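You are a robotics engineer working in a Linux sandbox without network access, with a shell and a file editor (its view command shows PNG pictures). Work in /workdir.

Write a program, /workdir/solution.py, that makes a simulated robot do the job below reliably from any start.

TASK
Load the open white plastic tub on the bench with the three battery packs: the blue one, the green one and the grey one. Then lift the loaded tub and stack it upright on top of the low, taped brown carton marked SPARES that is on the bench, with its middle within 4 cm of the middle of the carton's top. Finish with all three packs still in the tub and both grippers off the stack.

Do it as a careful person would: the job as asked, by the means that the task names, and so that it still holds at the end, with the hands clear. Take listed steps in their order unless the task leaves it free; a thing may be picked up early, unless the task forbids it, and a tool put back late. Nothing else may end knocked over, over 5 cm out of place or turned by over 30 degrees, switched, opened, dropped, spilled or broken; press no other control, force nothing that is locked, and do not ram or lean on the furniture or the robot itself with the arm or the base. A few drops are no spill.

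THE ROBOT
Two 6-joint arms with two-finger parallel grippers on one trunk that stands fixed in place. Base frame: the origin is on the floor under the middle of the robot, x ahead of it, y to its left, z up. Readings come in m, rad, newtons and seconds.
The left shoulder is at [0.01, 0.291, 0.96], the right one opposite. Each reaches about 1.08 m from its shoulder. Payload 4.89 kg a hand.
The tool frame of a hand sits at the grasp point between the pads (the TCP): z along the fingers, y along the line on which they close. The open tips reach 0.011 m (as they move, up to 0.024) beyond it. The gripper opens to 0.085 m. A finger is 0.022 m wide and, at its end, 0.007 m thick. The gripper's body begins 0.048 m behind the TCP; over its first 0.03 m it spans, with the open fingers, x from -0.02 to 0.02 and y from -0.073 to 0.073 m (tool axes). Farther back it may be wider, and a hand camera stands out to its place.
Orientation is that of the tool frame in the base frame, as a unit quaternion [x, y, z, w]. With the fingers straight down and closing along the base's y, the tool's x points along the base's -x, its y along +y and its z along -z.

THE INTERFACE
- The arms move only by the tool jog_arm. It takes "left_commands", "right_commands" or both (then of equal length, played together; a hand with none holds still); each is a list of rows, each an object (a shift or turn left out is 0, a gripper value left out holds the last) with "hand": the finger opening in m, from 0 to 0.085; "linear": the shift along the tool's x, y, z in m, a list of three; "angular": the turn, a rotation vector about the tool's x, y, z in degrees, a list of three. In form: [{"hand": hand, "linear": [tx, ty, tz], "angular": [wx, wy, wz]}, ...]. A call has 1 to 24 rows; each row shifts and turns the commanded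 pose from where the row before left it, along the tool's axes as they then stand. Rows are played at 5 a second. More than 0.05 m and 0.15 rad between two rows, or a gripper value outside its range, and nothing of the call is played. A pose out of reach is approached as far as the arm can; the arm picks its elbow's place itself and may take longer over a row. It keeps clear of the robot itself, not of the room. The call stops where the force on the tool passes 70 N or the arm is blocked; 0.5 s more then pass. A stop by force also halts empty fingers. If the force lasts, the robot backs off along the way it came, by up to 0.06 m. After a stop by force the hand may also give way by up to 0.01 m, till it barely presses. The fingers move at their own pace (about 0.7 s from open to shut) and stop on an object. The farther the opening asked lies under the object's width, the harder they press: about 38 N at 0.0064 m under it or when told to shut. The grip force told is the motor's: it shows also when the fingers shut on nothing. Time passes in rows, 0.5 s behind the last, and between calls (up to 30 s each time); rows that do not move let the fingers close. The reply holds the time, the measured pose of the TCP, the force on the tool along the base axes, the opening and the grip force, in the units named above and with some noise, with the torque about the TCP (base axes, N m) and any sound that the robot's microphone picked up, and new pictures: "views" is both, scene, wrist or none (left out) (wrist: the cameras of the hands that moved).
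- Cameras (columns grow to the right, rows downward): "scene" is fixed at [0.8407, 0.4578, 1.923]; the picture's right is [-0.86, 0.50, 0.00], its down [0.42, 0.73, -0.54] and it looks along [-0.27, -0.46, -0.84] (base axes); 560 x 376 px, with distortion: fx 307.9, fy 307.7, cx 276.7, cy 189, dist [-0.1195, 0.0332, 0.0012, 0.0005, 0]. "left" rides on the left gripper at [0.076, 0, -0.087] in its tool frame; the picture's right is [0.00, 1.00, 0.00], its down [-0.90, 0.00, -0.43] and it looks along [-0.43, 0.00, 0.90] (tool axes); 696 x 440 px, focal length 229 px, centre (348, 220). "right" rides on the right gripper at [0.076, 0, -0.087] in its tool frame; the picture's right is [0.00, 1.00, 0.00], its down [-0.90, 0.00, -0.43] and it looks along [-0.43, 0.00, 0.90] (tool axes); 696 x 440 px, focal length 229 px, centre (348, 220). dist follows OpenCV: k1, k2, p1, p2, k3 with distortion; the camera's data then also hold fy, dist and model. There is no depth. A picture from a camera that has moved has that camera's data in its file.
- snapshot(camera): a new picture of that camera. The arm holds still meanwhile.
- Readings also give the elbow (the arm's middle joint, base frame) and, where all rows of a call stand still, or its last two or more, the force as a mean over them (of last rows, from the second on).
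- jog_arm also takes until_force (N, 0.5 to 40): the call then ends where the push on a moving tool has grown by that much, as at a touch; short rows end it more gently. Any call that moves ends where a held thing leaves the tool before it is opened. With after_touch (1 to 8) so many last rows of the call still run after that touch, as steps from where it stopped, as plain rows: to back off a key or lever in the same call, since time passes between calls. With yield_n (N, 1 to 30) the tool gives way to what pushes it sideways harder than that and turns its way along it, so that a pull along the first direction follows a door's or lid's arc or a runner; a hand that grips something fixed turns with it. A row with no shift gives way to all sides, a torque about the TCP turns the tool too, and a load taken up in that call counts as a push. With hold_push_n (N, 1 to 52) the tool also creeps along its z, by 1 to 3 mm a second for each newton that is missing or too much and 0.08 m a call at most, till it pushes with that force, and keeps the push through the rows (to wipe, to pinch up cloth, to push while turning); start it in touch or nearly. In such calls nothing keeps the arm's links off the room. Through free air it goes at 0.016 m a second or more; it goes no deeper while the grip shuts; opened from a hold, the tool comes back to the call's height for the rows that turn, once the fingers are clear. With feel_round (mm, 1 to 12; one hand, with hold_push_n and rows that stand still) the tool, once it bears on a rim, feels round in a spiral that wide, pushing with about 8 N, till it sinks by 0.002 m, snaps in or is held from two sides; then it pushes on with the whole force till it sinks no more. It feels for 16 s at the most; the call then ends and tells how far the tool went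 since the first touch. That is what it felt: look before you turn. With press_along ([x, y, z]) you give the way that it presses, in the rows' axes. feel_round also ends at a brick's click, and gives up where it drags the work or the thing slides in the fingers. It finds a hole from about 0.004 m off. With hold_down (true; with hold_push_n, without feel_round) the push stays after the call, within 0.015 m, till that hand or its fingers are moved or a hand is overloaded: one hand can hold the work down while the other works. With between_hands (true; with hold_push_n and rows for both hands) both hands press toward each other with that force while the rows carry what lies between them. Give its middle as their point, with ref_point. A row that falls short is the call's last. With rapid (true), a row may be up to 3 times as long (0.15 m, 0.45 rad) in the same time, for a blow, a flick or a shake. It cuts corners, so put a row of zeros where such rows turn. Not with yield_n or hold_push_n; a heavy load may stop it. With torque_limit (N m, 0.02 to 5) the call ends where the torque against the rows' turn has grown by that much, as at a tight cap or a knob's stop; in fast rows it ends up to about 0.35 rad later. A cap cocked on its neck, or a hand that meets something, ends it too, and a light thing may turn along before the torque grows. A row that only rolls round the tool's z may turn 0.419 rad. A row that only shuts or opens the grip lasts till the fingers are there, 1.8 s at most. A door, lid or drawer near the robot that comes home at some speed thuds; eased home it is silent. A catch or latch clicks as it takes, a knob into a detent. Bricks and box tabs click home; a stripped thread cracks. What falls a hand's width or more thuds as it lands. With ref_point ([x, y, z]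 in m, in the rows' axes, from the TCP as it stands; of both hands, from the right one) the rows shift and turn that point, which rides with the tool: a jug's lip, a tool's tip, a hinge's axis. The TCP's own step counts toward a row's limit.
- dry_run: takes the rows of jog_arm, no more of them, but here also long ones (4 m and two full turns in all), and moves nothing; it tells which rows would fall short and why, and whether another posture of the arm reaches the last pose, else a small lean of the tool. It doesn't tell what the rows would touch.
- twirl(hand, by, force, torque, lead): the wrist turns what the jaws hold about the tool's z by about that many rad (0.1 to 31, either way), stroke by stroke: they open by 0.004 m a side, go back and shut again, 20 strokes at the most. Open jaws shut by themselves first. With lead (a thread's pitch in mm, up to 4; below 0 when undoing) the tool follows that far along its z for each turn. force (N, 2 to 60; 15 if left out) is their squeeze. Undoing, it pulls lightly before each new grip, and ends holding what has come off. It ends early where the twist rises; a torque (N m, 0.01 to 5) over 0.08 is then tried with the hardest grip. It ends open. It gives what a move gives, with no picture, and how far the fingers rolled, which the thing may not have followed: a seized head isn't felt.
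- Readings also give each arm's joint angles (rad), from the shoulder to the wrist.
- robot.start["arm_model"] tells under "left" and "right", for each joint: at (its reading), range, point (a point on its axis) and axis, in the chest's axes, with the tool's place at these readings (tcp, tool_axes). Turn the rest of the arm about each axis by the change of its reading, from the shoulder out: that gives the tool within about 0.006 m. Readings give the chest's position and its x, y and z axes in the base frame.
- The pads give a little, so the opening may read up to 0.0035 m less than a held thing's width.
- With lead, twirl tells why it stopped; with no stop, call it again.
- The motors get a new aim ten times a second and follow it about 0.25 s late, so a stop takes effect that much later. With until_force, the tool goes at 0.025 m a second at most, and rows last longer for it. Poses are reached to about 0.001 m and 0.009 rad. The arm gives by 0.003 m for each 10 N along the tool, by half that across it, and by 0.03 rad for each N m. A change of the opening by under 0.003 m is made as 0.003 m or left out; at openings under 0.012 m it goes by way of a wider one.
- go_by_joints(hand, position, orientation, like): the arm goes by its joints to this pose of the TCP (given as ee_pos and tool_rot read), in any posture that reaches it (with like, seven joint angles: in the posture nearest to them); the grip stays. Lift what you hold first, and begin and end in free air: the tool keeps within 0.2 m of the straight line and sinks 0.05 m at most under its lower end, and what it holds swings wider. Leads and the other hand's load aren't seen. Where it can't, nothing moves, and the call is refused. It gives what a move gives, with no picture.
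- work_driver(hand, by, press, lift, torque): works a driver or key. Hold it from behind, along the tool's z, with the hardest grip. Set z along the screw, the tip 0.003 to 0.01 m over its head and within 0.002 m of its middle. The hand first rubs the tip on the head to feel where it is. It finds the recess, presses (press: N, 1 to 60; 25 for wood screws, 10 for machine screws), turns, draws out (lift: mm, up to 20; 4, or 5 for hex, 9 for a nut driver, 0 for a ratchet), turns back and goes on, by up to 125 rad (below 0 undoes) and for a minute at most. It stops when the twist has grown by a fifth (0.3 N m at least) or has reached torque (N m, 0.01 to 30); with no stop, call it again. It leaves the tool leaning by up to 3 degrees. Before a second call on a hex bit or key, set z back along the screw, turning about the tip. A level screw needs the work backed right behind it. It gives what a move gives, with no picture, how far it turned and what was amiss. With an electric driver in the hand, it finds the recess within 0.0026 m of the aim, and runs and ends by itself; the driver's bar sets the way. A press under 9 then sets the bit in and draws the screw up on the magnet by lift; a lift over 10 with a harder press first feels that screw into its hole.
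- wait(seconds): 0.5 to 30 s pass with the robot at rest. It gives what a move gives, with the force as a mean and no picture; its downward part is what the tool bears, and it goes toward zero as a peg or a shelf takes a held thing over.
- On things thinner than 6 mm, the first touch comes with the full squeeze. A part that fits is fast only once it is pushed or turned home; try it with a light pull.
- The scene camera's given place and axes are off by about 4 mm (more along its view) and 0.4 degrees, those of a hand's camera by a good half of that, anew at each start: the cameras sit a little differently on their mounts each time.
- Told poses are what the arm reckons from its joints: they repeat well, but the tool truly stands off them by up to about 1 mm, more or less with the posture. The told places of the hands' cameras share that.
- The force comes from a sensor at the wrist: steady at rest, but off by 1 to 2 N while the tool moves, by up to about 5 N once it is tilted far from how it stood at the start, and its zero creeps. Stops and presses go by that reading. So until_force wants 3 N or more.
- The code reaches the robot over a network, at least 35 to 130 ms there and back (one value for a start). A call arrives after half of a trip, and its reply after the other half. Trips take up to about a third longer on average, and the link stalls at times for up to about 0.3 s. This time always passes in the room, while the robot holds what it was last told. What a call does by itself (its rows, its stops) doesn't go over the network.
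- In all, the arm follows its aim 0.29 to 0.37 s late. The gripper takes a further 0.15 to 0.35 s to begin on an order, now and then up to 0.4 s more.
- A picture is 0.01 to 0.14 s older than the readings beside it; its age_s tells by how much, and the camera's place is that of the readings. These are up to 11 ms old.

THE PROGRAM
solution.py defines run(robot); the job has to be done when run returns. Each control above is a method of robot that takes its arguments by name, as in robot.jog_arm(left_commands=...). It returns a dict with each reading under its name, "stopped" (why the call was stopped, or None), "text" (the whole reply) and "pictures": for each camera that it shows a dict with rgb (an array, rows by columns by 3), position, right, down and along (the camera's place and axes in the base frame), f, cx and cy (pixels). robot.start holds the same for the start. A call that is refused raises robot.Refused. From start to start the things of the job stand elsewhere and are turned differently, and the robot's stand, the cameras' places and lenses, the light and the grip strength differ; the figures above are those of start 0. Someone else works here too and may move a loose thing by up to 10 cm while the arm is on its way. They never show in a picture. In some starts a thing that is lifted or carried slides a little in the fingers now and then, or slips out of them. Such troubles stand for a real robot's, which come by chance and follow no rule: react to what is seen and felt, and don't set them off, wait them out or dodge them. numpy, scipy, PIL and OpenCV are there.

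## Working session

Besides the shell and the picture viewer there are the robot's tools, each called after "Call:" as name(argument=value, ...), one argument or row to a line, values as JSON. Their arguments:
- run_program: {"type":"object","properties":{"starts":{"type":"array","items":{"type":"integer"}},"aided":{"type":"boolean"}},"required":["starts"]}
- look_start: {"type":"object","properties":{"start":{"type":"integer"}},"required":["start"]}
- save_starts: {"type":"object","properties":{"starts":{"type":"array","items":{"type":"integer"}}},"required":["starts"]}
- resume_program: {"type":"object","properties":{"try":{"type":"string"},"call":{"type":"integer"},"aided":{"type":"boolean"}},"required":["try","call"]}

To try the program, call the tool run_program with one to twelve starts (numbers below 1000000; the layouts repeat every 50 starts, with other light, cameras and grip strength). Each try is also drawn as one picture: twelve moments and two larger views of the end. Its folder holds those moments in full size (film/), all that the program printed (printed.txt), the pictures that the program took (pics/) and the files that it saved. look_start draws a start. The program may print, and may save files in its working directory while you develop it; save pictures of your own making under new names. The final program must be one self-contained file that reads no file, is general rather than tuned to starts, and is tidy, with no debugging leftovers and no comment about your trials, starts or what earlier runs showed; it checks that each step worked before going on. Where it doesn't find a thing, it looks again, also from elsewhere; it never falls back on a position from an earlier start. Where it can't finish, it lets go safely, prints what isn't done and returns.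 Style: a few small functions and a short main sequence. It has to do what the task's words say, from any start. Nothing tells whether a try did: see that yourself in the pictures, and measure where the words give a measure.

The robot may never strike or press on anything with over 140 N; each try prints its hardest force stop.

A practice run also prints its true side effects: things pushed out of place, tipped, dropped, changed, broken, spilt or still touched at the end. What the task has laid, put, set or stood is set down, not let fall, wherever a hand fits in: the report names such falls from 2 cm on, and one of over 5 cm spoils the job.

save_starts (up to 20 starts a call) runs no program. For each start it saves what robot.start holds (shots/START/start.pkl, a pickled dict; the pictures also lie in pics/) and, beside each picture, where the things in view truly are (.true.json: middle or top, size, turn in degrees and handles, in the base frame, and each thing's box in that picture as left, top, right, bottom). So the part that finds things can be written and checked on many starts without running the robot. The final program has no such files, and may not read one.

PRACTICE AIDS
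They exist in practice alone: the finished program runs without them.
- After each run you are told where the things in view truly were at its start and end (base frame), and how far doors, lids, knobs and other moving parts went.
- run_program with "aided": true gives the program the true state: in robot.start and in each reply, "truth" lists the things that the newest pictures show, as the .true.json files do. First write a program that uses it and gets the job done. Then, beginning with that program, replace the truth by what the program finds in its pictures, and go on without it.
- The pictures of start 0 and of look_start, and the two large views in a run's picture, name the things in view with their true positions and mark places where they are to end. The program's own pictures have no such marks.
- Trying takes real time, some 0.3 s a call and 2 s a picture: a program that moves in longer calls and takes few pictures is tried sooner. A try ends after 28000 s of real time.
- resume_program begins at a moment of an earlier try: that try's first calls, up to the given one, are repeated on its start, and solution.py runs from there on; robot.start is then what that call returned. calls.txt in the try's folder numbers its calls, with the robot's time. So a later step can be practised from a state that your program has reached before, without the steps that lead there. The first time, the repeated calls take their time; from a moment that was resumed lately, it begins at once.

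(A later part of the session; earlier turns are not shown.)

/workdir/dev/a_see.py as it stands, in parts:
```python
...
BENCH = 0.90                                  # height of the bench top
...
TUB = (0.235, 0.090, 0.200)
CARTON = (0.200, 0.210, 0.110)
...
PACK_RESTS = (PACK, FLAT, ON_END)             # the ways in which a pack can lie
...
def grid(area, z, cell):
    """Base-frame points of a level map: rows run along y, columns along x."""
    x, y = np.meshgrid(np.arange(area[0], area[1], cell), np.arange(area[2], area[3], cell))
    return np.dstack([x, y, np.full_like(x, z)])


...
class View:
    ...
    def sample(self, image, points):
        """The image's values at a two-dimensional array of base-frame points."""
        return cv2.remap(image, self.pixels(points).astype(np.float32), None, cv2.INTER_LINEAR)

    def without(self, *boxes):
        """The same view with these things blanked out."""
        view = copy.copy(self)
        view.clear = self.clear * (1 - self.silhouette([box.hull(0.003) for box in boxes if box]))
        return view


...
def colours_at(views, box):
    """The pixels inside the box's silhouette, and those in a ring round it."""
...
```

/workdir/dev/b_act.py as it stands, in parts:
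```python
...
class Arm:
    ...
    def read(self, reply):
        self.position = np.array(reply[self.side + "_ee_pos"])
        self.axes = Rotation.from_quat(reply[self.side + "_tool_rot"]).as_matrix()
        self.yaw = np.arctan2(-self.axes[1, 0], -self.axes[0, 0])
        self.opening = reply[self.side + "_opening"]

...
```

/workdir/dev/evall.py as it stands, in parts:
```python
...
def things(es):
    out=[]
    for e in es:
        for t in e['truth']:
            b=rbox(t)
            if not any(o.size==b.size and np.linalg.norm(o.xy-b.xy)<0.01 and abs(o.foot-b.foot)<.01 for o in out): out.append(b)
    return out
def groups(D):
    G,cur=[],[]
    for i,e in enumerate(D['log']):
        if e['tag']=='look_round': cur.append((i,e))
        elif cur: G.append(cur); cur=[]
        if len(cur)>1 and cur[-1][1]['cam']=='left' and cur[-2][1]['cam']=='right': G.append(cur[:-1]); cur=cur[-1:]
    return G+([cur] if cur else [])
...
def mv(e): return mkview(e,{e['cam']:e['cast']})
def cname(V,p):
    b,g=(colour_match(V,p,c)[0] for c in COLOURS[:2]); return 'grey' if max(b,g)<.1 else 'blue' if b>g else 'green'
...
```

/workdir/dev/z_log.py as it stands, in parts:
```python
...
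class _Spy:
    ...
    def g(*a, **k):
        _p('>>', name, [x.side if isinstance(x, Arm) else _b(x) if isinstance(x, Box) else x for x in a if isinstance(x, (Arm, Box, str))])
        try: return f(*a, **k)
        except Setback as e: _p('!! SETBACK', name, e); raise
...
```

Call:
run_program(
  starts=[77,78,79,80,81,82,83,84,85,86,87,88],
  aided=true,
)

```text
start 77: the program ran to its end; ended at 436 s after 221 calls; force stops 0; side effects: none; picture: runs/017_start77/film.png
truly, at the start (base frame, m): battery pack middle [0.719, 0.171, 0.927], turned 80.0 degrees; storage tub middle [0.712, -0.031, 1.0], turned -158.0 degrees; battery pack middle [0.628, 0.289, 0.927], turned -144.0 degrees; battery pack middle [0.805, 0.21, 0.927], turned -143.0 degrees; cardboard box middle [0.717, -0.354, 0.955], turned 87.0 degrees
truly, at the end (base frame, m): storage tub middle [0.717, -0.355, 1.11], turned -90.0 degrees; battery pack middle [0.717, -0.355, 1.041], turned -178.0 degrees; battery pack middle [0.722, -0.4, 1.041], turned -179.0 degrees; cardboard box middle [0.717, -0.354, 0.955], turned 87.0 degrees; vice screw bar middle [0.536, 0.67, 0.946], turned to 0.0 degrees (shut 0.0, open 200.0); vice jaw middle [0.611, 0.67, 0.97], slid to 0.0 (shut 0.0, open 0.08); sanding block middle [0.69, 0.46, 0.915], turned -85.0 degrees
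truly, parts that move: servo tester switch slides from 0 (shut) to 10 (open) mm: 0 at the start, 0 to 0 on the way, 0 at the end; sweep key slides from 0 (shut) to 2 (open) mm: -0 at the start, -0 to -0 on the way, -0 at the end; vice jaw slides from 0 (shut) to 80 (open) mm: 0 at the start, 0 to 0 on the way, 0 at the end; servo dial turns from 0 (shut) to 120 (open) degrees: 0 at the start, 0 to 0 on the way, 0 at the end; servo horn turns from -70 (shut) to 70 (open) degrees: 22 at the start, 22 to 22 on the way, 22 at the end; vice screw bar turns from 0 (shut) to 200 (open) degrees: 0 at the start, 0 to 0 on the way, 0 at the end; test key slides from 0 (shut) to 2 (open) mm: -0 at the start, -0 to -0 on the way, -0 at the end; output key slides from 0 (shut) to 2 (open) mm: -0 at the start, -0 to -0 on the way, -0 at the end
Setback: the grey pack is not in the fingers
Setback: stopped in row 7 (right hand): the held thing left the tool; the commanded pose is now the measured one
Done: the loaded tub stands on the carton.

start 78: the program ran to its end; ended at 262 s after 139 calls; force stops 0; side effects: none; picture: runs/017_start78/film.png
truly, at the start (base frame, m): battery pack middle [0.749, 0.133, 0.927], turned 27.0 degrees; storage tub middle [0.662, -0.105, 1.0], turned -1.0 degrees; battery pack middle [0.788, 0.302, 0.927], turned 85.0 degrees; battery pack middle [0.719, 0.258, 0.927], turned -104.0 degrees; cardboard box middle [0.645, -0.354, 0.955], turned -158.0 degrees
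truly, at the end (base frame, m): storage tub middle [0.644, -0.358, 1.11], turned -31.0 degrees; cardboard box middle [0.645, -0.354, 0.955], turned -158.0 degrees; vice jaw middle [0.561, 0.67, 0.97], slid to 0.0 (shut 0.0, open 0.08); vice screw bar middle [0.486, 0.67, 0.946], turned to 0.0 degrees (shut 0.0, open 200.0); sanding block middle [0.64, 0.46, 0.915], turned -85.0 degrees
truly, parts that move: servo tester switch slides from 0 (shut) to 10 (open) mm: 0 at the start, 0 to 0 on the way, 0 at the end; servo dial turns from 0 (shut) to 120 (open) degrees: 0 at the start, 0 to 0 on the way, 0 at the end; sweep key slides from 0 (shut) to 2 (open) mm: -0 at the start, -0 to -0 on the way, -0 at the end; servo horn turns from -70 (shut) to 70 (open) degrees: 22 at the start, 22 to 22 on the way, 22 at the end; vice jaw slides from 0 (shut) to 80 (open) mm: 0 at the start, 0 to 0 on the way, 0 at the end; voltage dial turns from 0 (shut) to 120 (open) degrees: 0 at the start, 0 to 0 on the way, 0 at the end; vice screw bar turns from 0 (shut) to 200 (open) degrees: 0 at the start, 0 to 0 on the way, 0 at the end; test key slides from 0 (shut) to 2 (open) mm: -0 at the start, -0 to -0 on the way, -0 at the end
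Done: the loaded tub stands on the carton.

start 79: the program ran to its end; ended at 292 s after 151 calls; force stops 0; side effects: none; picture: runs/017_start79/film.png
truly, at the start (base frame, m): battery pack middle [0.627, 0.1, 0.927], turned 71.0 degrees; storage tub middle [0.708, -0.083, 1.0], turned 101.0 degrees; battery pack middle [0.754, 0.26, 0.927], turned -107.0 degrees; battery pack middle [0.612, 0.217, 0.927], turned -83.0 degrees; cardboard box middle [0.648, -0.454, 0.955], turned 156.0 degrees
truly, at the end (base frame, m): storage tub middle [0.65, -0.451, 1.109], turned 100.0 degrees; cardboard box middle [0.648, -0.454, 0.955], turned 156.0 degrees; vice jaw middle [0.561, 0.62, 0.97], slid to 0.0 (shut 0.0, open 0.08); vice screw bar middle [0.486, 0.62, 0.946], turned to 0.0 degrees (shut 0.0, open 200.0); sanding block middle [0.64, 0.41, 0.915], turned -85.0 degrees
truly, parts that move: servo tester switch slides from 0 (shut) to 10 (open) mm: 0 at the start, 0 to 0 on the way, 0 at the end; vice jaw slides from 0 (shut) to 80 (open) mm: 0 at the start, 0 to 0 on the way, 0 at the end; servo dial turns from 0 (shut) to 120 (open) degrees: 0 at the start, 0 to 0 on the way, 0 at the end; sweep key slides from 0 (shut) to 2 (open) mm: -0 at the start, -0 to -0 on the way, -0 at the end; servo horn turns from -70 (shut) to 70 (open) degrees: 22 at the start, 22 to 22 on the way, 22 at the end; vice screw bar turns from 0 (shut) to 200 (open) degrees: 0 at the start, 0 to 0 on the way, 0 at the end; test key slides from 0 (shut) to 2 (open) mm: -0 at the start, -0 to -0 on the way, -0 at the end; flux remover bottle trigger turns from 0 (shut) to 20 (open) degrees: -0 at the start, -0 to -0 on the way, -0 at the end
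Done: the loaded tub stands on the carton.

start 80: the program ran to its end; ended at 257 s after 118 calls; force stops 0; side effects: none; picture: runs/017_start80/film.png
truly, at the start (base frame, m): battery pack middle [0.586, 0.319, 0.927], turned 87.0 degrees; storage tub middle [0.596, 0.02, 1.0], turned 94.0 degrees; battery pack middle [0.791, 0.272, 0.927], turned 75.0 degrees; battery pack middle [0.636, 0.211, 0.927], turned -71.0 degrees; cardboard box middle [0.671, -0.412, 0.955], turned 84.0 degrees
truly, at the end (base frame, m): storage tub middle [0.67, -0.409, 1.11], turned 94.0 degrees; cardboard box middle [0.671, -0.412, 0.955], turned 84.0 degrees; vice jaw middle [0.561, 0.67, 0.97], slid to 0.0 (shut 0.0, open 0.08); vice screw bar middle [0.486, 0.67, 0.946], turned to 0.0 degrees (shut 0.0, open 200.0); sanding block middle [0.64, 0.46, 0.915], turned -85.0 degrees
truly, parts that move: servo tester switch slides from 0 (shut) to 10 (open) mm: 0 at the start, 0 to 0 on the way, 0 at the end; servo dial turns from 0 (shut) to 120 (open) degrees: 0 at the start, 0 to 0 on the way, 0 at the end; sweep key slides from 0 (shut) to 2 (open) mm: -0 at the start, -0 to -0 on the way, -0 at the end; servo horn turns from -70 (shut) to 70 (open) degrees: 22 at the start, 22 to 22 on the way, 22 at the end; vice jaw slides from 0 (shut) to 80 (open) mm: 0 at the start, 0 to 0 on the way, 0 at the end; voltage dial turns from 0 (shut) to 120 (open) degrees: 0 at the start, 0 to 0 on the way, 0 at the end; vice screw bar turns from 0 (shut) to 200 (open) degrees: 0 at the start, 0 to 0 on the way, 0 at the end; flux remover bottle trigger turns from 0 (shut) to 20 (open) degrees: -0 at the start, -0 to -0 on the way, -0 at the end
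Done: the loaded tub stands on the carton.

start 81: the program ran to its end; ended at 462 s after 214 calls; force stops 0; side effects: none; picture: runs/017_start81/film.png
truly, at the start (base frame, m): battery pack middle [0.628, 0.153, 0.927], turned -71.0 degrees; storage tub middle [0.658, -0.081, 1.0], turned 57.0 degrees; battery pack middle [0.718, 0.195, 0.927], turned -14.0 degrees; battery pack middle [0.759, 0.275, 0.927], turned 175.0 degrees; cardboard box middle [0.647, -0.402, 0.955], turned -24.0 degrees
truly, at the end (base frame, m): storage tub middle [0.647, -0.399, 1.11], turned 57.0 degrees; battery pack middle [0.62, -0.438, 1.041], turned -34.0 degrees; cardboard box middle [0.647, -0.402, 0.955], turned -24.0 degrees; vice jaw middle [0.561, 0.62, 0.97], slid to 0.0 (shut 0.0, open 0.08); vice screw bar middle [0.486, 0.62, 0.946], turned to 0.0 degrees (shut 0.0, open 200.0); sanding block middle [0.64, 0.41, 0.915], turned -85.0 degrees
truly, parts that move: servo tester switch slides from 0 (shut) to 10 (open) mm: 0 at the start, 0 to 0 on the way, 0 at the end; vice jaw slides from 0 (shut) to 80 (open) mm: 0 at the start, 0 to 0 on the way, 0 at the end; servo dial turns from 0 (shut) to 120 (open) degrees: 0 at the start, 0 to 0 on the way, 0 at the end; sweep key slides from 0 (shut) to 2 (open) mm: -0 at the start, -0 to -0 on the way, -0 at the end; servo horn turns from -70 (shut) to 70 (open) degrees: 22 at the start, 22 to 22 on the way, 22 at the end; vice screw bar turns from 0 (shut) to 200 (open) degrees: 0 at the start, 0 to 0 on the way, 0 at the end; test key slides from 0 (shut) to 2 (open) mm: -0 at the start, -0 to -0 on the way, -0 at the end; flux remover bottle trigger turns from 0 (shut) to 20 (open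) degrees: -0 at the start, -0 to -0 on the way, -0 at the end
Setback: the blue pack is gone
Setback: stopped in row 12 (left hand): the held thing left the tool; the commanded pose is now the measured one
Done: the loaded tub stands on the carton.

start 82: the program ran to its end; ended at 284 s after 151 calls; force stops 0; side effects: none; picture: runs/017_start82/film.png
truly, at the start (base frame, m): battery pack middle [0.581, 0.003, 0.927], turned -175.0 degrees; storage tub middle [0.675, -0.138, 1.0], turned -143.0 degrees; battery pack middle [0.728, 0.203, 0.927], turned -69.0 degrees; battery pack middle [0.643, 0.154, 0.927], turned -29.0 degrees; cardboard box middle [0.67, -0.37, 0.955], turned -90.0 degrees
truly, at the end (base frame, m): storage tub middle [0.671, -0.368, 1.11], turned -113.0 degrees; battery pack middle [0.66, -0.407, 1.041], turned -22.0 degrees; cardboard box middle [0.67, -0.37, 0.955], turned -90.0 degrees; vice jaw middle [0.561, 0.67, 0.97], slid to 0.0 (shut 0.0, open 0.08); vice screw bar middle [0.486, 0.67, 0.946], turned to 0.0 degrees (shut 0.0, open 200.0); sanding block middle [0.64, 0.46, 0.915], turned -85.0 degrees
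truly, parts that move: servo tester switch slides from 0 (shut) to 10 (open) mm: 0 at the start, 0 to 0 on the way, 0 at the end; servo dial turns from 0 (shut) to 120 (open) degrees: 0 at the start, 0 to 0 on the way, 0 at the end; sweep key slides from 0 (shut) to 2 (open) mm: -0 at the start, -0 to -0 on the way, -0 at the end; servo horn turns from -70 (shut) to 70 (open) degrees: 22 at the start, 22 to 22 on the way, 22 at the end; vice jaw slides from 0 (shut) to 80 (open) mm: 0 at the start, 0 to 0 on the way, 0 at the end; voltage dial turns from 0 (shut) to 120 (open) degrees: 0 at the start, 0 to 0 on the way, 0 at the end; vice screw bar turns from 0 (shut) to 200 (open) degrees: 0 at the start, 0 to 0 on the way, 0 at the end; test key slides from 0 (shut) to 2 (open) mm: -0 at the start, -0 to -0 on the way, -0 at the end
Done: the loaded tub stands on the carton.

start 83: the program ran to its end; ended at 324 s after 151 calls; force stops 0; side effects: none; picture: runs/017_start83/film.png
truly, at the start (base frame, m): battery pack middle [0.582, 0.404, 0.927], turned 169.0 degrees; storage tub middle [0.644, 0.025, 1.0], turned -16.0 degrees; battery pack middle [0.681, 0.199, 0.927], turned 55.0 degrees; battery pack middle [0.646, 0.321, 0.927], turned 84.0 degrees; cardboard box middle [0.652, -0.352, 0.955], turned 105.0 degrees
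truly, at the end (base frame, m): battery pack middle [0.657, -0.352, 1.041], turned 70.0 degrees; storage tub middle [0.652, -0.349, 1.11], turned -16.0 degrees; battery pack middle [0.611, -0.33, 1.041], turned -106.0 degrees; cardboard box middle [0.652, -0.352, 0.955], turned 105.0 degrees; vice jaw middle [0.561, 0.72, 0.97], slid to 0.0 (shut 0.0, open 0.08); vice screw bar middle [0.486, 0.72, 0.946], turned to 0.0 degrees (shut 0.0, open 200.0); sanding block middle [0.64, 0.51, 0.915], turned -85.0 degrees
truly, parts that move: servo tester switch slides from 0 (shut) to 10 (open) mm: 0 at the start, 0 to 0 on the way, 0 at the end; sweep key slides from 0 (shut) to 2 (open) mm: -0 at the start, -0 to -0 on the way, -0 at the end; servo dial turns from 0 (shut) to 120 (open) degrees: 0 at the start, 0 to 0 on the way, 0 at the end; servo horn turns from -70 (shut) to 70 (open) degrees: 22 at the start, 22 to 22 on the way, 22 at the end; voltage dial turns from 0 (shut) to 120 (open) degrees: 0 at the start, 0 to 0 on the way, 0 at the end; output key slides from 0 (shut) to 2 (open) mm: -0 at the start, -0 to -0 on the way, -0 at the end; vice jaw slides from 0 (shut) to 80 (open) mm: 0 at the start, 0 to 0 on the way, 0 at the end; vice screw bar turns from 0 (shut) to 200 (open) degrees: 0 at the start, 0 to 0 on the way, 0 at the end
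Setback: stopped in row 7 (left hand): the held thing left the tool; the commanded pose is now the measured one
Done: the loaded tub stands on the carton.

start 84: the program ran to its end; ended at 380 s after 177 calls; force stops 0; side effects: none; picture: runs/017_start84/film.png
truly, at the start (base frame, m): battery pack middle [0.67, 0.069, 0.927], turned 32.0 degrees; storage tub middle [0.601, -0.138, 1.0], turned 147.0 degrees; battery pack middle [0.538, 0.269, 0.927], turned -144.0 degrees; battery pack middle [0.561, 0.146, 0.927], turned 2.0 degrees; cardboard box middle [0.615, -0.549, 0.955], turned -79.0 degrees
truly, at the end (base frame, m): battery pack middle [0.614, -0.547, 1.041], turned 58.0 degrees; storage tub middle [0.615, -0.547, 1.109], turned 147.0 degrees; battery pack middle [0.579, -0.517, 1.041], turned 57.0 degrees; cardboard box middle [0.615, -0.549, 0.955], turned -79.0 degrees; vice jaw middle [0.511, 0.62, 0.97], slid to 0.0 (shut 0.0, open 0.08); vice screw bar middle [0.436, 0.62, 0.946], turned to 0.0 degrees (shut 0.0, open 200.0); sanding block middle [0.59, 0.41, 0.915], turned -85.0 degrees
truly, parts that move: servo tester switch slides from 0 (shut) to 10 (open) mm: 0 at the start, 0 to 0 on the way, 0 at the end; servo dial turns from 0 (shut) to 120 (open) degrees: 0 at the start, 0 to 0 on the way, 0 at the end; servo horn turns from -70 (shut) to 70 (open) degrees: 22 at the start, 22 to 22 on the way, 22 at the end; vice jaw slides from 0 (shut) to 80 (open) mm: 0 at the start, 0 to 0 on the way, 0 at the end; voltage dial turns from 0 (shut) to 120 (open) degrees: 0 at the start, 0 to 0 on the way, 0 at the end; sweep key slides from 0 (shut) to 2 (open) mm: -0 at the start, -0 to -0 on the way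, -0 at the end; vice screw bar turns from 0 (shut) to 200 (open) degrees: 0 at the start, 0 to 0 on the way, 0 at the end; test key slides from 0 (shut) to 2 (open) mm: -0 at the start, -0 to -0 on the way, -0 at the end
Setback: the green thing has moved
Setback: stopped in row 5 (right hand): the held thing left the tool; the commanded pose is now the measured one
Done: the loaded tub stands on the carton.

start 85: the program ran to its end; ended at 387 s after 180 calls; force stops 0; side effects: none; picture: runs/017_start85/film.png
truly, at the start (base frame, m): battery pack middle [0.703, 0.055, 0.927], turned 63.0 degrees; storage tub middle [0.649, -0.155, 1.0], turned -116.0 degrees; battery pack middle [0.727, 0.208, 0.927], turned 18.0 degrees; battery pack middle [0.558, 0.162, 0.927], turned -109.0 degrees; cardboard box middle [0.599, -0.484, 0.955], turned 83.0 degrees
truly, at the end (base frame, m): storage tub middle [0.599, -0.483, 1.11], turned -86.0 degrees; cardboard box middle [0.599, -0.484, 0.955], turned 83.0 degrees; vice jaw middle [0.511, 0.62, 0.97], slid to 0.0 (shut 0.0, open 0.08); vice screw bar middle [0.436, 0.62, 0.946], turned to 0.0 degrees (shut 0.0, open 200.0); sanding block middle [0.59, 0.41, 0.915], turned -85.0 degrees
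truly, parts that move: servo tester switch slides from 0 (shut) to 10 (open) mm: 0 at the start, 0 to 0 on the way, 0 at the end; servo dial turns from 0 (shut) to 120 (open) degrees: 0 at the start, 0 to 0 on the way, 0 at the end; sweep key slides from 0 (shut) to 2 (open) mm: -0 at the start, -0 to -0 on the way, -0 at the end; servo horn turns from -70 (shut) to 70 (open) degrees: 22 at the start, 22 to 22 on the way, 22 at the end; vice jaw slides from 0 (shut) to 80 (open) mm: 0 at the start, 0 to 0 on the way, 0 at the end; voltage dial turns from 0 (shut) to 120 (open) degrees: 0 at the start, 0 to 0 on the way, 0 at the end; vice screw bar turns from 0 (shut) to 200 (open) degrees: 0 at the start, 0 to 0 on the way, 0 at the end; test key slides from 0 (shut) to 2 (open) mm: -0 at the start, -0 to -0 on the way, -0 at the end
Setback: the blue pack did not go down into the tub
Done: the loaded tub stands on the carton.

start 86: the program ran to its end; ended at 299 s after 152 calls; force stops 0; side effects: none; picture: runs/017_start86/film.png
truly, at the start (base frame, m): battery pack middle [0.694, 0.18, 0.927], turned -178.0 degrees; storage tub middle [0.78, -0.187, 1.0], turned -93.0 degrees; battery pack middle [0.803, 0.299, 0.927], turned -63.0 degrees; battery pack middle [0.723, 0.301, 0.927], turned 67.0 degrees; cardboard box middle [0.72, -0.437, 0.955], turned -6.0 degrees
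truly, at the end (base frame, m): storage tub middle [0.721, -0.44, 1.11], turned -124.0 degrees; cardboard box middle [0.72, -0.437, 0.955], turned -6.0 degrees; vice screw bar middle [0.536, 0.72, 0.946], turned to 0.0 degrees (shut 0.0, open 200.0); vice jaw middle [0.611, 0.72, 0.97], slid to 0.0 (shut 0.0, open 0.08); sanding block middle [0.69, 0.51, 0.915], turned -85.0 degrees
truly, parts that move: servo tester switch slides from 0 (shut) to 10 (open) mm: 0 at the start, 0 to 0 on the way, 0 at the end; servo dial turns from 0 (shut) to 120 (open) degrees: 0 at the start, 0 to 0 on the way, 0 at the end; servo horn turns from -70 (shut) to 70 (open) degrees: 22 at the start, 22 to 22 on the way, 22 at the end; vice jaw slides from 0 (shut) to 80 (open) mm: 0 at the start, 0 to 0 on the way, 0 at the end; sweep key slides from 0 (shut) to 2 (open) mm: -0 at the start, -0 to -0 on the way, -0 at the end; vice screw bar turns from 0 (shut) to 200 (open) degrees: 0 at the start, 0 to 0 on the way, 0 at the end; test key slides from 0 (shut) to 2 (open) mm: -0 at the start, -0 to -0 on the way, -0 at the end; flux remover bottle trigger turns from 0 (shut) to 20 (open) degrees: -0 at the start, -0 to -0 on the way, -0 at the end
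Done: the loaded tub stands on the carton.

start 87: the program ran to its end; ended at 307 s after 154 calls; force stops 0; side effects: none; picture: runs/017_start87/film.png
truly, at the start (base frame, m): battery pack middle [0.561, 0.149, 0.927], turned 119.0 degrees; storage tub middle [0.597, -0.211, 1.0], turned 27.0 degrees; battery pack middle [0.692, 0.278, 0.927], turned -156.0 degrees; battery pack middle [0.676, 0.148, 0.927], turned -25.0 degrees; cardboard box middle [0.612, -0.446, 0.955], turned 6.0 degrees
truly, at the end (base frame, m): battery pack middle [0.595, -0.489, 1.041], turned -21.0 degrees; storage tub middle [0.615, -0.447, 1.11], turned 72.0 degrees; cardboard box middle [0.612, -0.446, 0.955], turned 6.0 degrees; vice jaw middle [0.511, 0.67, 0.97], slid to 0.0 (shut 0.0, open 0.08); vice screw bar middle [0.436, 0.67, 0.946], turned to 0.0 degrees (shut 0.0, open 200.0); sanding block middle [0.59, 0.46, 0.915], turned -85.0 degrees
truly, parts that move: servo tester switch slides from 0 (shut) to 10 (open) mm: 0 at the start, 0 to 0 on the way, 0 at the end; servo dial turns from 0 (shut) to 120 (open) degrees: 0 at the start, 0 to 0 on the way, 0 at the end; sweep key slides from 0 (shut) to 2 (open) mm: -0 at the start, -0 to -0 on the way, -0 at the end; servo horn turns from -70 (shut) to 70 (open) degrees: 22 at the start, 22 to 22 on the way, 22 at the end; voltage dial turns from 0 (shut) to 120 (open) degrees: 0 at the start, 0 to 0 on the way, 0 at the end; output key slides from 0 (shut) to 2 (open) mm: -0 at the start, -0 to -0 on the way, -0 at the end; vice jaw slides from 0 (shut) to 80 (open) mm: 0 at the start, 0 to 0 on the way, 0 at the end; vice screw bar turns from 0 (shut) to 200 (open) degrees: 0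 at the start, 0 to 0 on the way, 0 at the end
Done: the loaded tub stands on the carton.

start 88: the program ran to its end; ended at 1984 s after 964 calls; force stops 0; side effects: white tub was dropped, not set down; storage tub was let fall 5 cm into its place; picture: runs/017_start88/film.png
truly, at the start (base frame, m): battery pack middle [0.577, -0.016, 0.927], turned -167.0 degrees; storage tub middle [0.721, -0.082, 1.0], turned 101.0 degrees; battery pack middle [0.726, 0.123, 0.927], turned -118.0 degrees; battery pack middle [0.577, 0.286, 0.927], turned -94.0 degrees; cardboard box middle [0.638, -0.388, 0.955], turned 12.0 degrees
truly, at the end (base frame, m): battery pack middle [0.72, -0.133, 0.931], turned -174.0 degrees; storage tub middle [0.714, -0.116, 1.0], turned 97.0 degrees; battery pack middle [0.726, -0.05, 0.939], turned -153.0 degrees; battery pack middle [0.618, 0.199, 0.927], turned -93.0 degrees; cardboard box middle [0.638, -0.388, 0.955], turned 12.0 degrees; vice jaw middle [0.561, 0.62, 0.97], slid to 0.0 (shut 0.0, open 0.08); vice screw bar middle [0.486, 0.62, 0.946], turned to 0.0 degrees (shut 0.0, open 200.0); sanding block middle [0.64, 0.41, 0.915], turned -85.0 degrees
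truly, parts that move: servo tester switch slides from 0 (shut) to 10 (open) mm: 0 at the start, 0 to 0 on the way, 0 at the end; vice jaw slides from 0 (shut) to 80 (open) mm: 0 at the start, 0 to 0 on the way, 0 at the end; servo dial turns from 0 (shut) to 120 (open) degrees: 0 at the start, 0 to 0 on the way, 0 at the end; servo horn turns from -70 (shut) to 70 (open) degrees: 22 at the start, 22 to 22 on the way, 22 at the end; vice screw bar turns from 0 (shut) to 200 (open) degrees: 0 at the start, 0 to 0 on the way, 0 at the end; sweep key slides from 0 (shut) to 2 (open) mm: -0 at the start, -0 to -0 on the way, -0 at the end; test key slides from 0 (shut) to 2 (open) mm: -0 at the start, -0 to -0 on the way, -0 at the end; output key slides from 0 (shut) to 2 (open) mm: -0 at the start, -0 to -0 on the way, -0 at the end
Setback: the grey thing has moved
Setback: stopped in row 9 (right hand): the held thing left the tool; the commanded pose is now the measured one
Setback: the tub weighs as if it held 2 of the packs
Setback: the tub weighs as if it held 2 of the packs
Setback: the tub weighs as if it held 2 of the packs
Setback: stopped in row 2 (right hand): the held thing left the tool; the commanded pose is now the measured one
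Setback: the tub weighs as if it held 2 of the packs
Setback: the tub weighs as if it held 2 of the packs
Setback: the tub weighs as if it held 2 of the packs
Setback: the tub weighs as if it held 2 of the packs
Setback: the tub weighs as if it held 2 of the packs
Setback: the tub weighs as if it held 2 of the packs
Setback: stopped in row 2 (right hand): the held thing left the tool; the commanded pose is now the measured one
Setback: the tub weighs as if it held 2 of the packs
Setback: the tub weighs as if it held 2 of the packs
Setback: the tub weighs as if it held 2 of the packs
Setback: the tub weighs as if it held 2 of the packs
Setback: the tub weighs as if it held 2 of the packs
Setback: the tub weighs as if it held 2 of the packs
Setback: stopped in row 2 (right hand): the held thing left the tool; the commanded pose is now the measured one
Not done: the loaded tub was not seen on the carton. Packs not known to be in it: blue, green, grey.
```

```bash
cd /workdir/runs; grep -v "   at \|snapshot\|wait" 017_start88/dev.txt | cut -c1-170 | grep -v "survey white\|survey brown" | sed -n 1,48p; echo ...; grep "find survey" 017_start88/dev.txt | grep -v "white\|brown" | sed -n 12,24p
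```

```text
>> survey []
   2.7    TRUTH pack [0.577, -0.016, 0.927] -167.0 tilt 0 [0.9, 0.955]
   2.7    TRUTH  tub [0.721, -0.082, 1.0] 101.0 tilt 0 [0.9, 1.1]
   2.7    TRUTH pack [0.726, 0.123, 0.927] -118.0 tilt 0 [0.9, 0.955]
   2.7    TRUTH pack [0.577, 0.286, 0.927] -94.0 tilt 0 [0.9, 0.955]
   2.7    TRUTH  box [0.638, -0.388, 0.955] 12.0 tilt 0 [0.9, 1.01]
       find survey blue 0.92 other 0.31 (0.5758 -0.0188 f0.8992 y12.8 h0.055)
       find survey green 0.94 other 0.28 (0.7238 0.1202 f0.8985 y61.4 h0.055)
       find survey grey 0.52 other 0.14 (0.5758 0.2840 f0.8978 y86.9 h0.055)
>> load_pack ['right', 'grey']
  35.6 look 4 reach_pack right [0.5271 0.2175 1.1592] yaw 86.7 0.0525
       find confirm grey 0.83 other 0.11 (0.5788 0.2812 f0.9045 y86.5 h0.055)
  43.7    TRUTH pack [0.618, 0.199, 0.927] -93.0 tilt 0 [0.9, 0.955]
  43.7 look 5 reach_pack right [0.5775 0.2803 1.0014] yaw 86.6 0.0525
       find confirm grey 0.81 other 0.26 (0.6205 0.2005 f0.9000 y86.9 h0.055)
!! SETBACK load_pack the grey thing has moved
>> survey []
       find survey blue 0.84 other 0.35 (0.5758 -0.0185 f0.8996 y12.8 h0.055)
       find survey green 0.85 other 0.15 (0.7245 0.1200 f0.8959 y60.6 h0.055)
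       find survey grey 0.12 other 0.07 (0.6173 0.1962 f0.8992 y89.0 h0.055)
>> load_pack ['right', 'blue']
 113.7 look 14 reach_pack right [ 0.5767 -0.0178  1.1597] yaw 12.9 0.0525
       find confirm blue 1.06 other 0.29 (0.5768 -0.0170 f0.8993 y12.8 h0.055)
 121.1 look 15 reach_pack right [ 0.5767 -0.0179  0.9996] yaw 12.4 0.0525
       find confirm blue 1.07 other 0.40 (0.5795 -0.0163 f0.9004 y12.8 h0.055)
 126.4    TRUTH pack [0.577, -0.016, 0.928] -167.0 tilt 0 [0.9, 0.955]
 129.5    TRUTH pack [0.576, -0.016, 1.151] -167.0 tilt 1 [1.123, 1.179]
 131.4    TRUTH pack [0.719, -0.083, 1.151] -168.0 tilt 1 [1.123, 1.179]
 131.4 look 16 load_pack right [ 0.7217 -0.0825  1.185 ] yaw 11.9 0.0359
       find confirm white 0.91 other 0.19 (0.7228 -0.0837 f0.9000 y-78.5 h0.200)
 132.8    TRUTH pack [0.72, -0.084, 1.15] -169.0 tilt 1 [1.122, 1.179]
 140.1    TRUTH pack [0.72, -0.084, 0.985] -169.0 tilt 1 [0.957, 1.013]
 142.3    TRUTH pack [0.72, -0.084, 0.931] -169.0 tilt 0 [0.904, 0.959]
>> load_pack ['right', 'green']
 150.0 look 17 reach_pack right [0.6725 0.0776 1.1596] yaw -119.1 0.052
       find confirm green 1.08 other 0.26 (0.7240 0.1255 f0.9034 y61.4 h0.055)
 158.0 look 18 reach_pack right [0.7241 0.1253 0.9998] yaw -118.6 0.052
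       find confirm green 1.03 other 0.39 (0.7248 0.1242 f0.8996 y61.8 h0.055)
 162.4    TRUTH pack [0.724, 0.124, 0.927] -118.0 tilt 0 [0.9, 0.955]
 165.5    TRUTH pack [0.658, 0.07, 1.151] -118.0 tilt 0 [1.123, 1.179]
 167.8 jog_arm ['heard: thud', 'stopped in row 9 (right hand): the held thing left the tool; the commanded pose is now the measured one']
 167.8    TRUTH pack [0.722, -0.094, 0.931] -165.0 tilt 0 [0.904, 0.959]
 167.8    TRUTH pack [0.721, -0.004, 0.939] -96.0 tilt 90 [0.904, 0.974]
!! SETBACK load_pack stopped in row 9 (right hand): the held thing left the tool; the commanded pose is now the measured one
>> survey []
       find survey green 0.14 other 0.10 (0.9740 0.4712 f0.8970 y-86.9 h0.055)
       find survey grey 0.05 other 0.04 (0.9943 -0.3238 f0.9030 y63.0 h0.055)
>> move_tub []
...
       find survey blue 0.33 other 0.17 (0.6495 0.6407 f0.9139 y-87.1 h0.036)
       find survey green 0.15 other 0.13 (0.9825 0.1905 f0.8981 y0.5 h0.055)
       find survey grey 0.07 other 0.04 (0.7880 0.3662 f0.8921 y-85.6 h0.036)
       find survey blue 0.28 other 0.17 (0.6573 0.6297 f0.9083 y-86.5 h0.055)
       find survey green 0.16 other 0.13 (0.9808 0.1885 f0.9008 y4.1 h0.055)
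       find survey grey 0.07 other 0.05 (0.7515 0.4022 f0.9060 y4.1 h0.055)
       find survey blue 0.29 other 0.21 (0.6575 0.6287 f0.9075 y-87.8 h0.055)
       find survey green 0.13 other 0.09 (0.9935 0.1702 f0.9011 y-34.1 h0.036)
       find survey grey 0.09 other 0.04 (0.7913 0.3657 f0.8891 y-81.9 h0.036)
       find survey blue 0.37 other 0.17 (0.6505 0.6402 f0.9139 y-88.7 h0.036)
       find survey green 0.13 other 0.11 (0.9815 0.1900 f0.8989 y-2.0 h0.055)
       find survey grey 0.10 other 0.03 (0.7373 -0.7913 f0.9008 y-4.2 h0.070)
       find survey blue 0.35 other 0.13 (0.6505 0.6395 f0.9169 y-87.9 h0.036)
```

```bash
cd /workdir/dev; cat parts2.py; cat dump.py; python3 parts2.py 017_start88:0:4 017_start88:6:8; python3 dump.py /tmp/d.png 2 0.9 017_start88:6 017_start88:7 017_start88:8 017_start88:11
```

```text
import sys; args=sys.argv[1:]
exec(open('/workdir/dev/evall.py').read().split("if __name__")[0])
for a in args:
    r,i,n=a.split(':'); D=pickle.load(open(f'/workdir/runs/{r}/log.pkl','rb')); es=D['log'][int(i):int(i)+int(n)]; T=things(es); V=[mv(e).without(*[t for t in T if t.size in(TUB,CARTON)]) for e in es]
    t=[t for t in T if t.size in PACK_RESTS and abs(t.foot-BENCH)<.003 and cname(V,t)=='grey'][0]; b=refine(V,t); print(a,'q %.2f'%quality(V,b,'grey'),'off',(1000*(b.xy-t.xy)).round(),round(1000*(b.foot-t.foot)),'cand',[round(1000*np.linalg.norm(c.xy-t.xy)) for c in candidates(V,t.size,BENCH,'grey',AREA,12)])
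    for v,e in zip(V,es):
        i,r=colours_at([v],b)
        if len(i)>1: print('  ',e['cam'],'match %.2f'%(edge_match([v],b,np.zeros((1,4)),'edges')[0]),'in %.2f ring %.2f'%(colour_share('white',i).mean(),colour_share('white',r).mean()),'med',np.median(i,0).round(2),'ring',np.median(r,0).round(2),len(i))
import sys,pickle
exec(open('/workdir/dev/ev.py').read())
# usage: dump.py out cols scale run:idx ...
out,cols,scale=sys.argv[1],int(sys.argv[2]),float(sys.argv[3]); ims=[]; cache={}
for a in sys.argv[4:]:
    r,i=a.split(':'); D=cache.setdefault(r,pickle.load(open(f'/workdir/runs/{r}/log.pkl','rb'))); e=D['log'][int(i)]
    im=cv2.resize(cv2.imdecode(e['pic']['rgb'],1),None,fx=scale,fy=scale,interpolation=cv2.INTER_AREA if scale<1 else cv2.INTER_CUBIC)
    cv2.putText(im,a,(4,14),0,0.45,(255,0,0),1); ims.append(im)
while len(ims)%cols: ims.append(np.zeros_like(ims[0]))
cv2.imwrite(out,np.vstack([np.hstack(ims[i:i+cols]) for i in range(0,len(ims),cols)])[...,::-1])
017_start88:0:4 q 0.53 off [-1. -2.] -2 cand [306, 4, 869, 215, 858, 221, 196, 221, 214, 169, 858, 196]
   left match 0.84 in 0.00 ring 0.00 med [-0.19  0.25  0.  ] ring [-0.49  0.38  0.  ] 1208
   left match 0.91 in 0.01 ring 0.00 med [-0.61  0.17 -0.  ] ring [-0.74  0.38  0.  ] 1155
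   right match 0.86 in 0.84 ring 0.00 med [-0.34  0.06  0.  ] ring [-0.51  0.25  0.01] 1502
017_start88:6:8 q 0.12 off [-1. -3.] -1 cand [221, 766, 774, 757, 774, 648, 653, 4, 234, 209, 651, 248]
   left match 0.87 in 0.00 ring 0.00 med [-0.35  0.24  0.  ] ring [-0.47  0.41  0.  ] 1192
   left match 0.80 in 0.00 ring 0.00 med [-0.55  0.19  0.  ] ring [-0.67  0.38  0.01] 1001
   left match 0.68 in 0.00 ring 0.00 med [-0.45  0.23  0.  ] ring [-0.57  0.42  0.01] 1098
   left match 0.46 in 0.00 ring 0.00 med [-0.34  0.24  0.  ] ring [-0.42  0.42  0.  ] 868
   right match 0.88 in 0.27 ring 0.00 med [-0.81  0.14  0.  ] ring [-0.56  0.26  0.01] 1084
   right match 0.82 in 0.63 ring 0.00 med [-0.43  0.05  0.  ] ring [-0.46  0.24  0.01] 1319
   right match 0.76 in 0.08 ring 0.00 med [-0.59  0.18  0.01] ring [-0.42  0.28  0.01] 65
```

View /tmp/d.png

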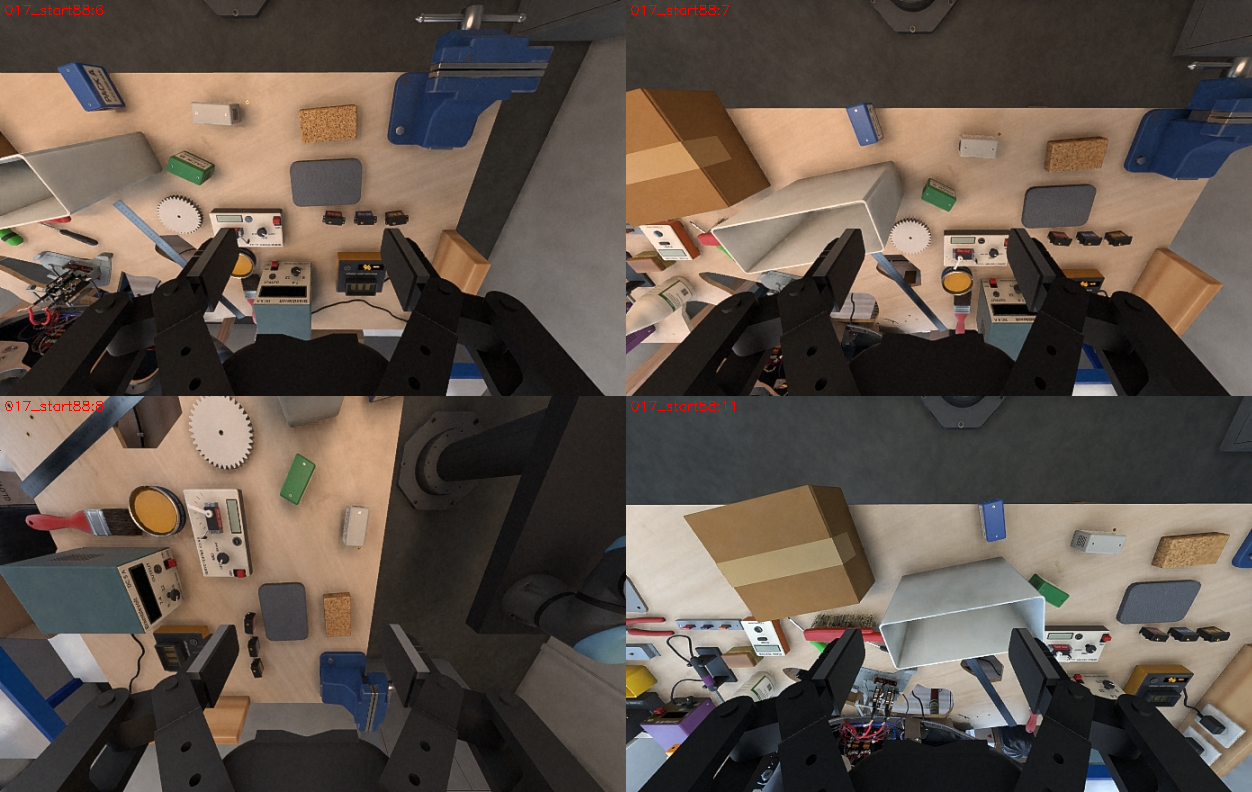

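```bash
cd /workdir/dev; cat > casts.py <<'E'
import sys; args=sys.argv[1:]
exec(open('/workdir/dev/evall.py').read().split("if __name__")[0])
def job(r):
    D=pickle.load(open(r+'/log.pkl','rb')); es=[e for _,e in groups(D)[0]]; T=things(es); out=[]
    V=[mv(e) for e in es]; tub=[t for t in T if t.size==TUB][0]; car=[t for t in T if t.size==CARTON][0]
    W=[v.without(tub,car) for v in V]; P=[t for t in T if t.size in PACK_RESTS]; g=[t for t in P if cname(W,t)=='grey']
    if len(g)!=1: return []
    for cam in ('left','right'):
        k=[i for i,e in enumerate(es) if e['cam']==cam]; i,ring=colours_at([W[j] for j in k],g[0]); ti,_=colours_at([V[j] for j in k],tub); ci,_=colours_at([V[j].without(tub) for j in k],car)
        m=lambda a:np.median(a[a[:,0]<-.03],0) if (a[:,0]<-.03).sum()>50 else np.full(3,np.nan)
        out.append((r[-11:],cam,es[k[0]]['cast'][1],m(i)[1],m(ring)[1],m(ti)[1],m(ci)[1],m(i)[0],m(ring)[0]))
    return out
runs=sorted(r for p in args for r in glob.glob(f'/workdir/runs/{p}_start*') if os.path.exists(r+'/log.pkl'))
R=sum(Pool().map(job,runs,1),[]); A=np.array([r[2:] for r in R],float); np.set_printoptions(precision=2,suppress=True)
print('cast grey ring tub carton Lgrey Lring'); print(np.nanpercentile(A,[0,5,25,50,75,95,100],axis=0))
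for r in sorted(R,key=lambda r:-np.nan_to_num(r[3]))[:8]: print(r[:2],np.array(r[2:]))
for r in sorted(R,key=lambda r:np.nan_to_num(r[3]))[:4]: print(r[:2],np.array(r[2:]))
print('ring-grey',np.nanpercentile(A[:,2]-A[:,1],[0,5,50,95,100]))
E
python3 casts.py 009 010 013 014 016 017
```

```text
cast grey ring tub carton Lgrey Lring
[[-0.22 -0.02  0.02 -0.11  0.51 -0.76 -0.83]
 [-0.15  0.    0.16 -0.09  0.56 -0.56 -0.69]
 [-0.1   0.02  0.19 -0.04  0.59 -0.44 -0.53]
 [-0.06  0.04  0.2  -0.02  0.62 -0.37 -0.44]
 [-0.04  0.05  0.22  0.01  0.64 -0.29 -0.38]
 [ 0.03  0.11  0.27  0.07  0.71 -0.18 -0.25]
 [ 0.08  0.23  0.38  0.19  0.86 -0.08 -0.12]]
('017_start88', 'left') [ 0.03  0.23  0.38  0.19  0.86 -0.56 -0.72]
('017_start81', 'left') [-0.15  0.13  0.27  0.11  0.7  -0.25 -0.39]
('016_start71', 'right') [-0.06  0.13  0.22  0.01  0.59 -0.29 -0.21]
('017_start82', 'right') [-0.06  0.12  0.25 -0.05  0.61 -0.46 -0.39]
('009_start22', 'right') [-0.06  0.12  0.22 -0.04  0.62 -0.23 -0.28]
('010_start22', 'right') [-0.06  0.11  0.22 -0.04  0.61 -0.24 -0.29]
('010_start32', 'right') [-0.16  0.11  0.27  0.01  0.59 -0.47 -0.49]
('013_start32', 'right') [-0.16  0.11  0.27  0.01  0.59 -0.47 -0.5 ]
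('009_start18', 'left') [-0.04 -0.02  0.11 -0.03  0.57 -0.3  -0.34]
('016_start70', 'right') [-0.08 -0.02  0.18 -0.01  0.54 -0.21 -0.55]
('016_start68', 'left') [ 0.01 -0.01  0.14 -0.04  0.63 -0.48 -0.54]
('016_start69', 'right') [-0.05 -0.    0.21 -0.06  0.56 -0.38 -0.5 ]
ring-grey [-0.03  0.11  0.17  0.21  0.26]
```

```bash
cd /workdir/dev; cat > casts2.py <<'E'
import sys; args=sys.argv[1:]
exec(open('/workdir/dev/evall.py').read().split("if __name__")[0])
from scipy.ndimage import gaussian_filter1d
def mode(a,s=.03):
    h,b=np.histogram(a,np.arange(-.5,1,.005)); return b[np.argmax(gaussian_filter1d(h.astype(float),s/.005))]
def est(v):
    L,W,G=v.channels.reshape(-1,3).T; out={}
    ok=(L>-.9)&(L<-.08)&(abs(G)<.1); out['mode']=mode(W[ok]); out['mode.06']=mode(W[ok],.06); out['med']=np.median(W[ok]); out['p40']=np.percentile(W[ok],40)
    pts=grid((.45,.85,-.35,.55),BENCH,.005); L,W,G=v.sample(v.channels,pts).reshape(-1,3).T; c=v.sample(v.clear,pts).ravel()>.9
    ok=c&(L>-.9)&(L<-.08)&(abs(G)<.1); out['gmode']=mode(W[ok]); out['gmed']=np.median(W[ok]); ok=c&(L>-.9)&(L<-.03); out['gmed2']=np.median(W[ok]); out['gG']=np.median(G[ok])
    return out
def job(r):
    D=pickle.load(open(r+'/log.pkl','rb')); es=[e for _,e in groups(D)[0]]; T=things(es); out=[]
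    V=[mv(e) for e in es]; tub=[t for t in T if t.size==TUB][0]; car=[t for t in T if t.size==CARTON][0]
    W=[v.without(tub,car) for v in V]; P=[t for t in T if t.size in PACK_RESTS]; g=[t for t in P if cname(W,t)=='grey']
    if len(g)!=1: return []
    for cam in ('left','right'):
        k=[i for i,e in enumerate(es) if e['cam']==cam]; i,ring=colours_at([W[j] for j in k],g[0]); cast=es[k[0]]['cast']
        m=lambda a:np.median(a[a[:,0]<-.03],0) if (a[:,0]<-.03).sum()>300 else np.full(3,np.nan)
        E={'now':0}; E.update(est(V[k[0]])); E.update({n+'#2':x for n,x in est(V[k[1]]).items()})
        out.append((r[-11:],cam,m(i)[1],m(ring)[1],E,cast[1]))
    return out
runs=sorted(r for p in args for r in glob.glob(f'/workdir/runs/{p}_start*') if os.path.exists(r+'/log.pkl'))
R=sum(Pool().map(job,runs,1),[]); np.set_printoptions(precision=2,suppress=True)
for cam in('left','right'):
  for k in R[0][4]:
    if k[:2]=='gG': continue
    g=np.array([r[2]-r[4][k] for r in R if r[1]==cam]); w=np.array([r[3]-r[4][k] for r in R if r[1]==cam])
    print(cam[0],'%-9s'%k,'grey',np.nanpercentile(g,[0,5,50,95,100]),'sd %.3f'%np.nanstd(g),'wood',np.nanpercentile(w,[0,5,50,95,100]),'sd %.3f'%np.nanstd(w))
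print('raw wood',np.percentile([r[4]['gmed']+r[5] for r in R],[0,5,50,95,100]))
E
python3 casts2.py 009 010 013 014 016 017; cd ..; python3 dev/slips.py 010 013 014 016 017 | grep tub
```

```text
l now       grey [-0.02  0.    0.03  0.08  0.23] sd 0.033 wood [0.11 0.16 0.19 0.22 0.38] sd 0.032
l mode      grey [-0.21 -0.17 -0.14  0.1   0.11] sd 0.110 wood [-0.08 -0.01  0.03  0.24  0.27] sd 0.105
l mode.06   grey [-0.2  -0.17 -0.14  0.08  0.11] sd 0.096 wood [-0.07 -0.01  0.02  0.23  0.26] sd 0.091
l med       grey [-0.14 -0.13 -0.09  0.03  0.07] sd 0.051 wood [-0.01  0.03  0.07  0.17  0.18] sd 0.044
l p40       grey [-0.11 -0.09  0.    0.06  0.09] sd 0.047 wood [0.04 0.08 0.16 0.21 0.23] sd 0.043
l gmode     grey [-0.22 -0.18 -0.15  0.02  0.1 ] sd 0.057 wood [-0.09 -0.02  0.01  0.18  0.24] sd 0.057
l gmed      grey [-0.16 -0.16 -0.13 -0.03 -0.01] sd 0.037 wood [-0.01 -0.    0.03  0.11  0.16] sd 0.034
l gmed2     grey [-0.16 -0.16 -0.13 -0.05 -0.  ] sd 0.033 wood [-0.01  0.    0.03  0.09  0.17] sd 0.030
l mode#2    grey [-0.21 -0.18 -0.15 -0.13 -0.11] sd 0.017 wood [-0.08 -0.03  0.01  0.03  0.07] sd 0.022
l mode.06#2 grey [-0.2  -0.17 -0.15 -0.11  0.03] sd 0.027 wood [-0.07 -0.02  0.02  0.05  0.15] sd 0.026
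l med#2     grey [-0.2  -0.16 -0.13 -0.09 -0.07] sd 0.023 wood [-0.07 -0.    0.03  0.06  0.07] sd 0.023
l p40#2     grey [-0.17 -0.14 -0.09 -0.01  0.02] sd 0.043 wood [-0.04  0.03  0.07  0.14  0.15] sd 0.038
l gmode#2   grey [-0.22 -0.18 -0.15 -0.12 -0.08] sd 0.021 wood [-0.09 -0.03  0.01  0.04  0.08] sd 0.025
l gmed#2    grey [-0.19 -0.16 -0.13 -0.1  -0.08] sd 0.021 wood [-0.06 -0.01  0.03  0.05  0.08] sd 0.023
l gmed2#2   grey [-0.19 -0.16 -0.13 -0.1  -0.07] sd 0.021 wood [-0.06 -0.    0.03  0.06  0.08] sd 0.023
r now       grey [-0.02  0.    0.04  0.11  0.13] sd 0.034 wood [0.02 0.18 0.22 0.28 0.34] sd 0.044
r mode      grey [-0.46 -0.16 -0.11 -0.03  0.11] sd 0.065 wood [-0.37  0.02  0.07  0.13  0.21] sd 0.074
r mode.06   grey [-0.16 -0.15 -0.11 -0.03  0.11] sd 0.053 wood [-0.14  0.03  0.07  0.14  0.21] sd 0.051
r med       grey [-0.17 -0.16 -0.11 -0.03  0.06] sd 0.042 wood [-0.14  0.03  0.07  0.13  0.16] sd 0.045
r p40       grey [-0.15 -0.14 -0.09 -0.01  0.09] sd 0.045 wood [-0.12  0.06  0.1   0.15  0.19] sd 0.045
r gmode     grey [-0.59 -0.21 -0.12  0.16  0.28] sd 0.163 wood [-0.41 -0.14  0.06  0.34  0.41] sd 0.171
r gmed      grey [-0.32 -0.18 -0.11  0.05  0.13] sd 0.087 wood [-0.21 -0.05  0.08  0.22  0.3 ] sd 0.089
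r gmed2     grey [-0.18 -0.16 -0.09  0.06  0.13] sd 0.078 wood [-0.06  0.02  0.09  0.24  0.3 ] sd 0.075
r mode#2    grey [-0.21 -0.19 -0.16 -0.09  0.11] sd 0.057 wood [-0.24 -0.01  0.03  0.11  0.22] sd 0.061
r mode.06#2 grey [-0.2  -0.19 -0.15 -0.08  0.11] sd 0.057 wood [-0.23 -0.    0.03  0.12  0.22] sd 0.059
r med#2     grey [-0.19 -0.17 -0.15 -0.08  0.08] sd 0.046 wood [-0.21  0.    0.04  0.11  0.19] sd 0.052
r p40#2     grey [-0.16 -0.15 -0.12 -0.01  0.1 ] sd 0.049 wood [-0.14  0.03  0.07  0.15  0.21] sd 0.050
r gmode#2   grey [-0.22 -0.19 -0.16 -0.05  0.11] sd 0.057 wood [-0.25 -0.01  0.02  0.14  0.21] sd 0.063
r gmed#2    grey [-0.19 -0.18 -0.14 -0.08  0.01] sd 0.038 wood [-0.14  0.    0.04  0.11  0.14] sd 0.045
r gmed2#2   grey [-0.19 -0.18 -0.14 -0.08  0.02] sd 0.037 wood [-0.14  0.    0.04  0.11  0.14] sd 0.046
raw wood [-0.13 -0.07  0.08  0.23  0.4 ]
013_start32 tub rise 107 side 0 moved 19 to wall 19 tilt 0
013_start32 tub rise 113 side 1 moved 52 to wall 52 tilt 0
013_start32 tub rise 113 side 0 moved 225 to wall 224 tilt 169
014_start32 tub rise 116 side 0 moved 24 to wall 23 tilt 0
016_start71 tub rise 88 side 0 moved 22 to wall 22 tilt 0
016_start73 tub rise 149 side 50 moved 36 to wall 6 tilt 0
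017_start77 tub rise 150 side 137 moved 91 to wall 13 tilt 0
017_start88 tub rise 88 side 1 moved 41 to wall 38 tilt 0
017_start88 tub rise 88 side 1 moved 11 to wall 8 tilt 0
017_start88 tub rise 66 side 1 moved 40 to wall 39 tilt 0
```

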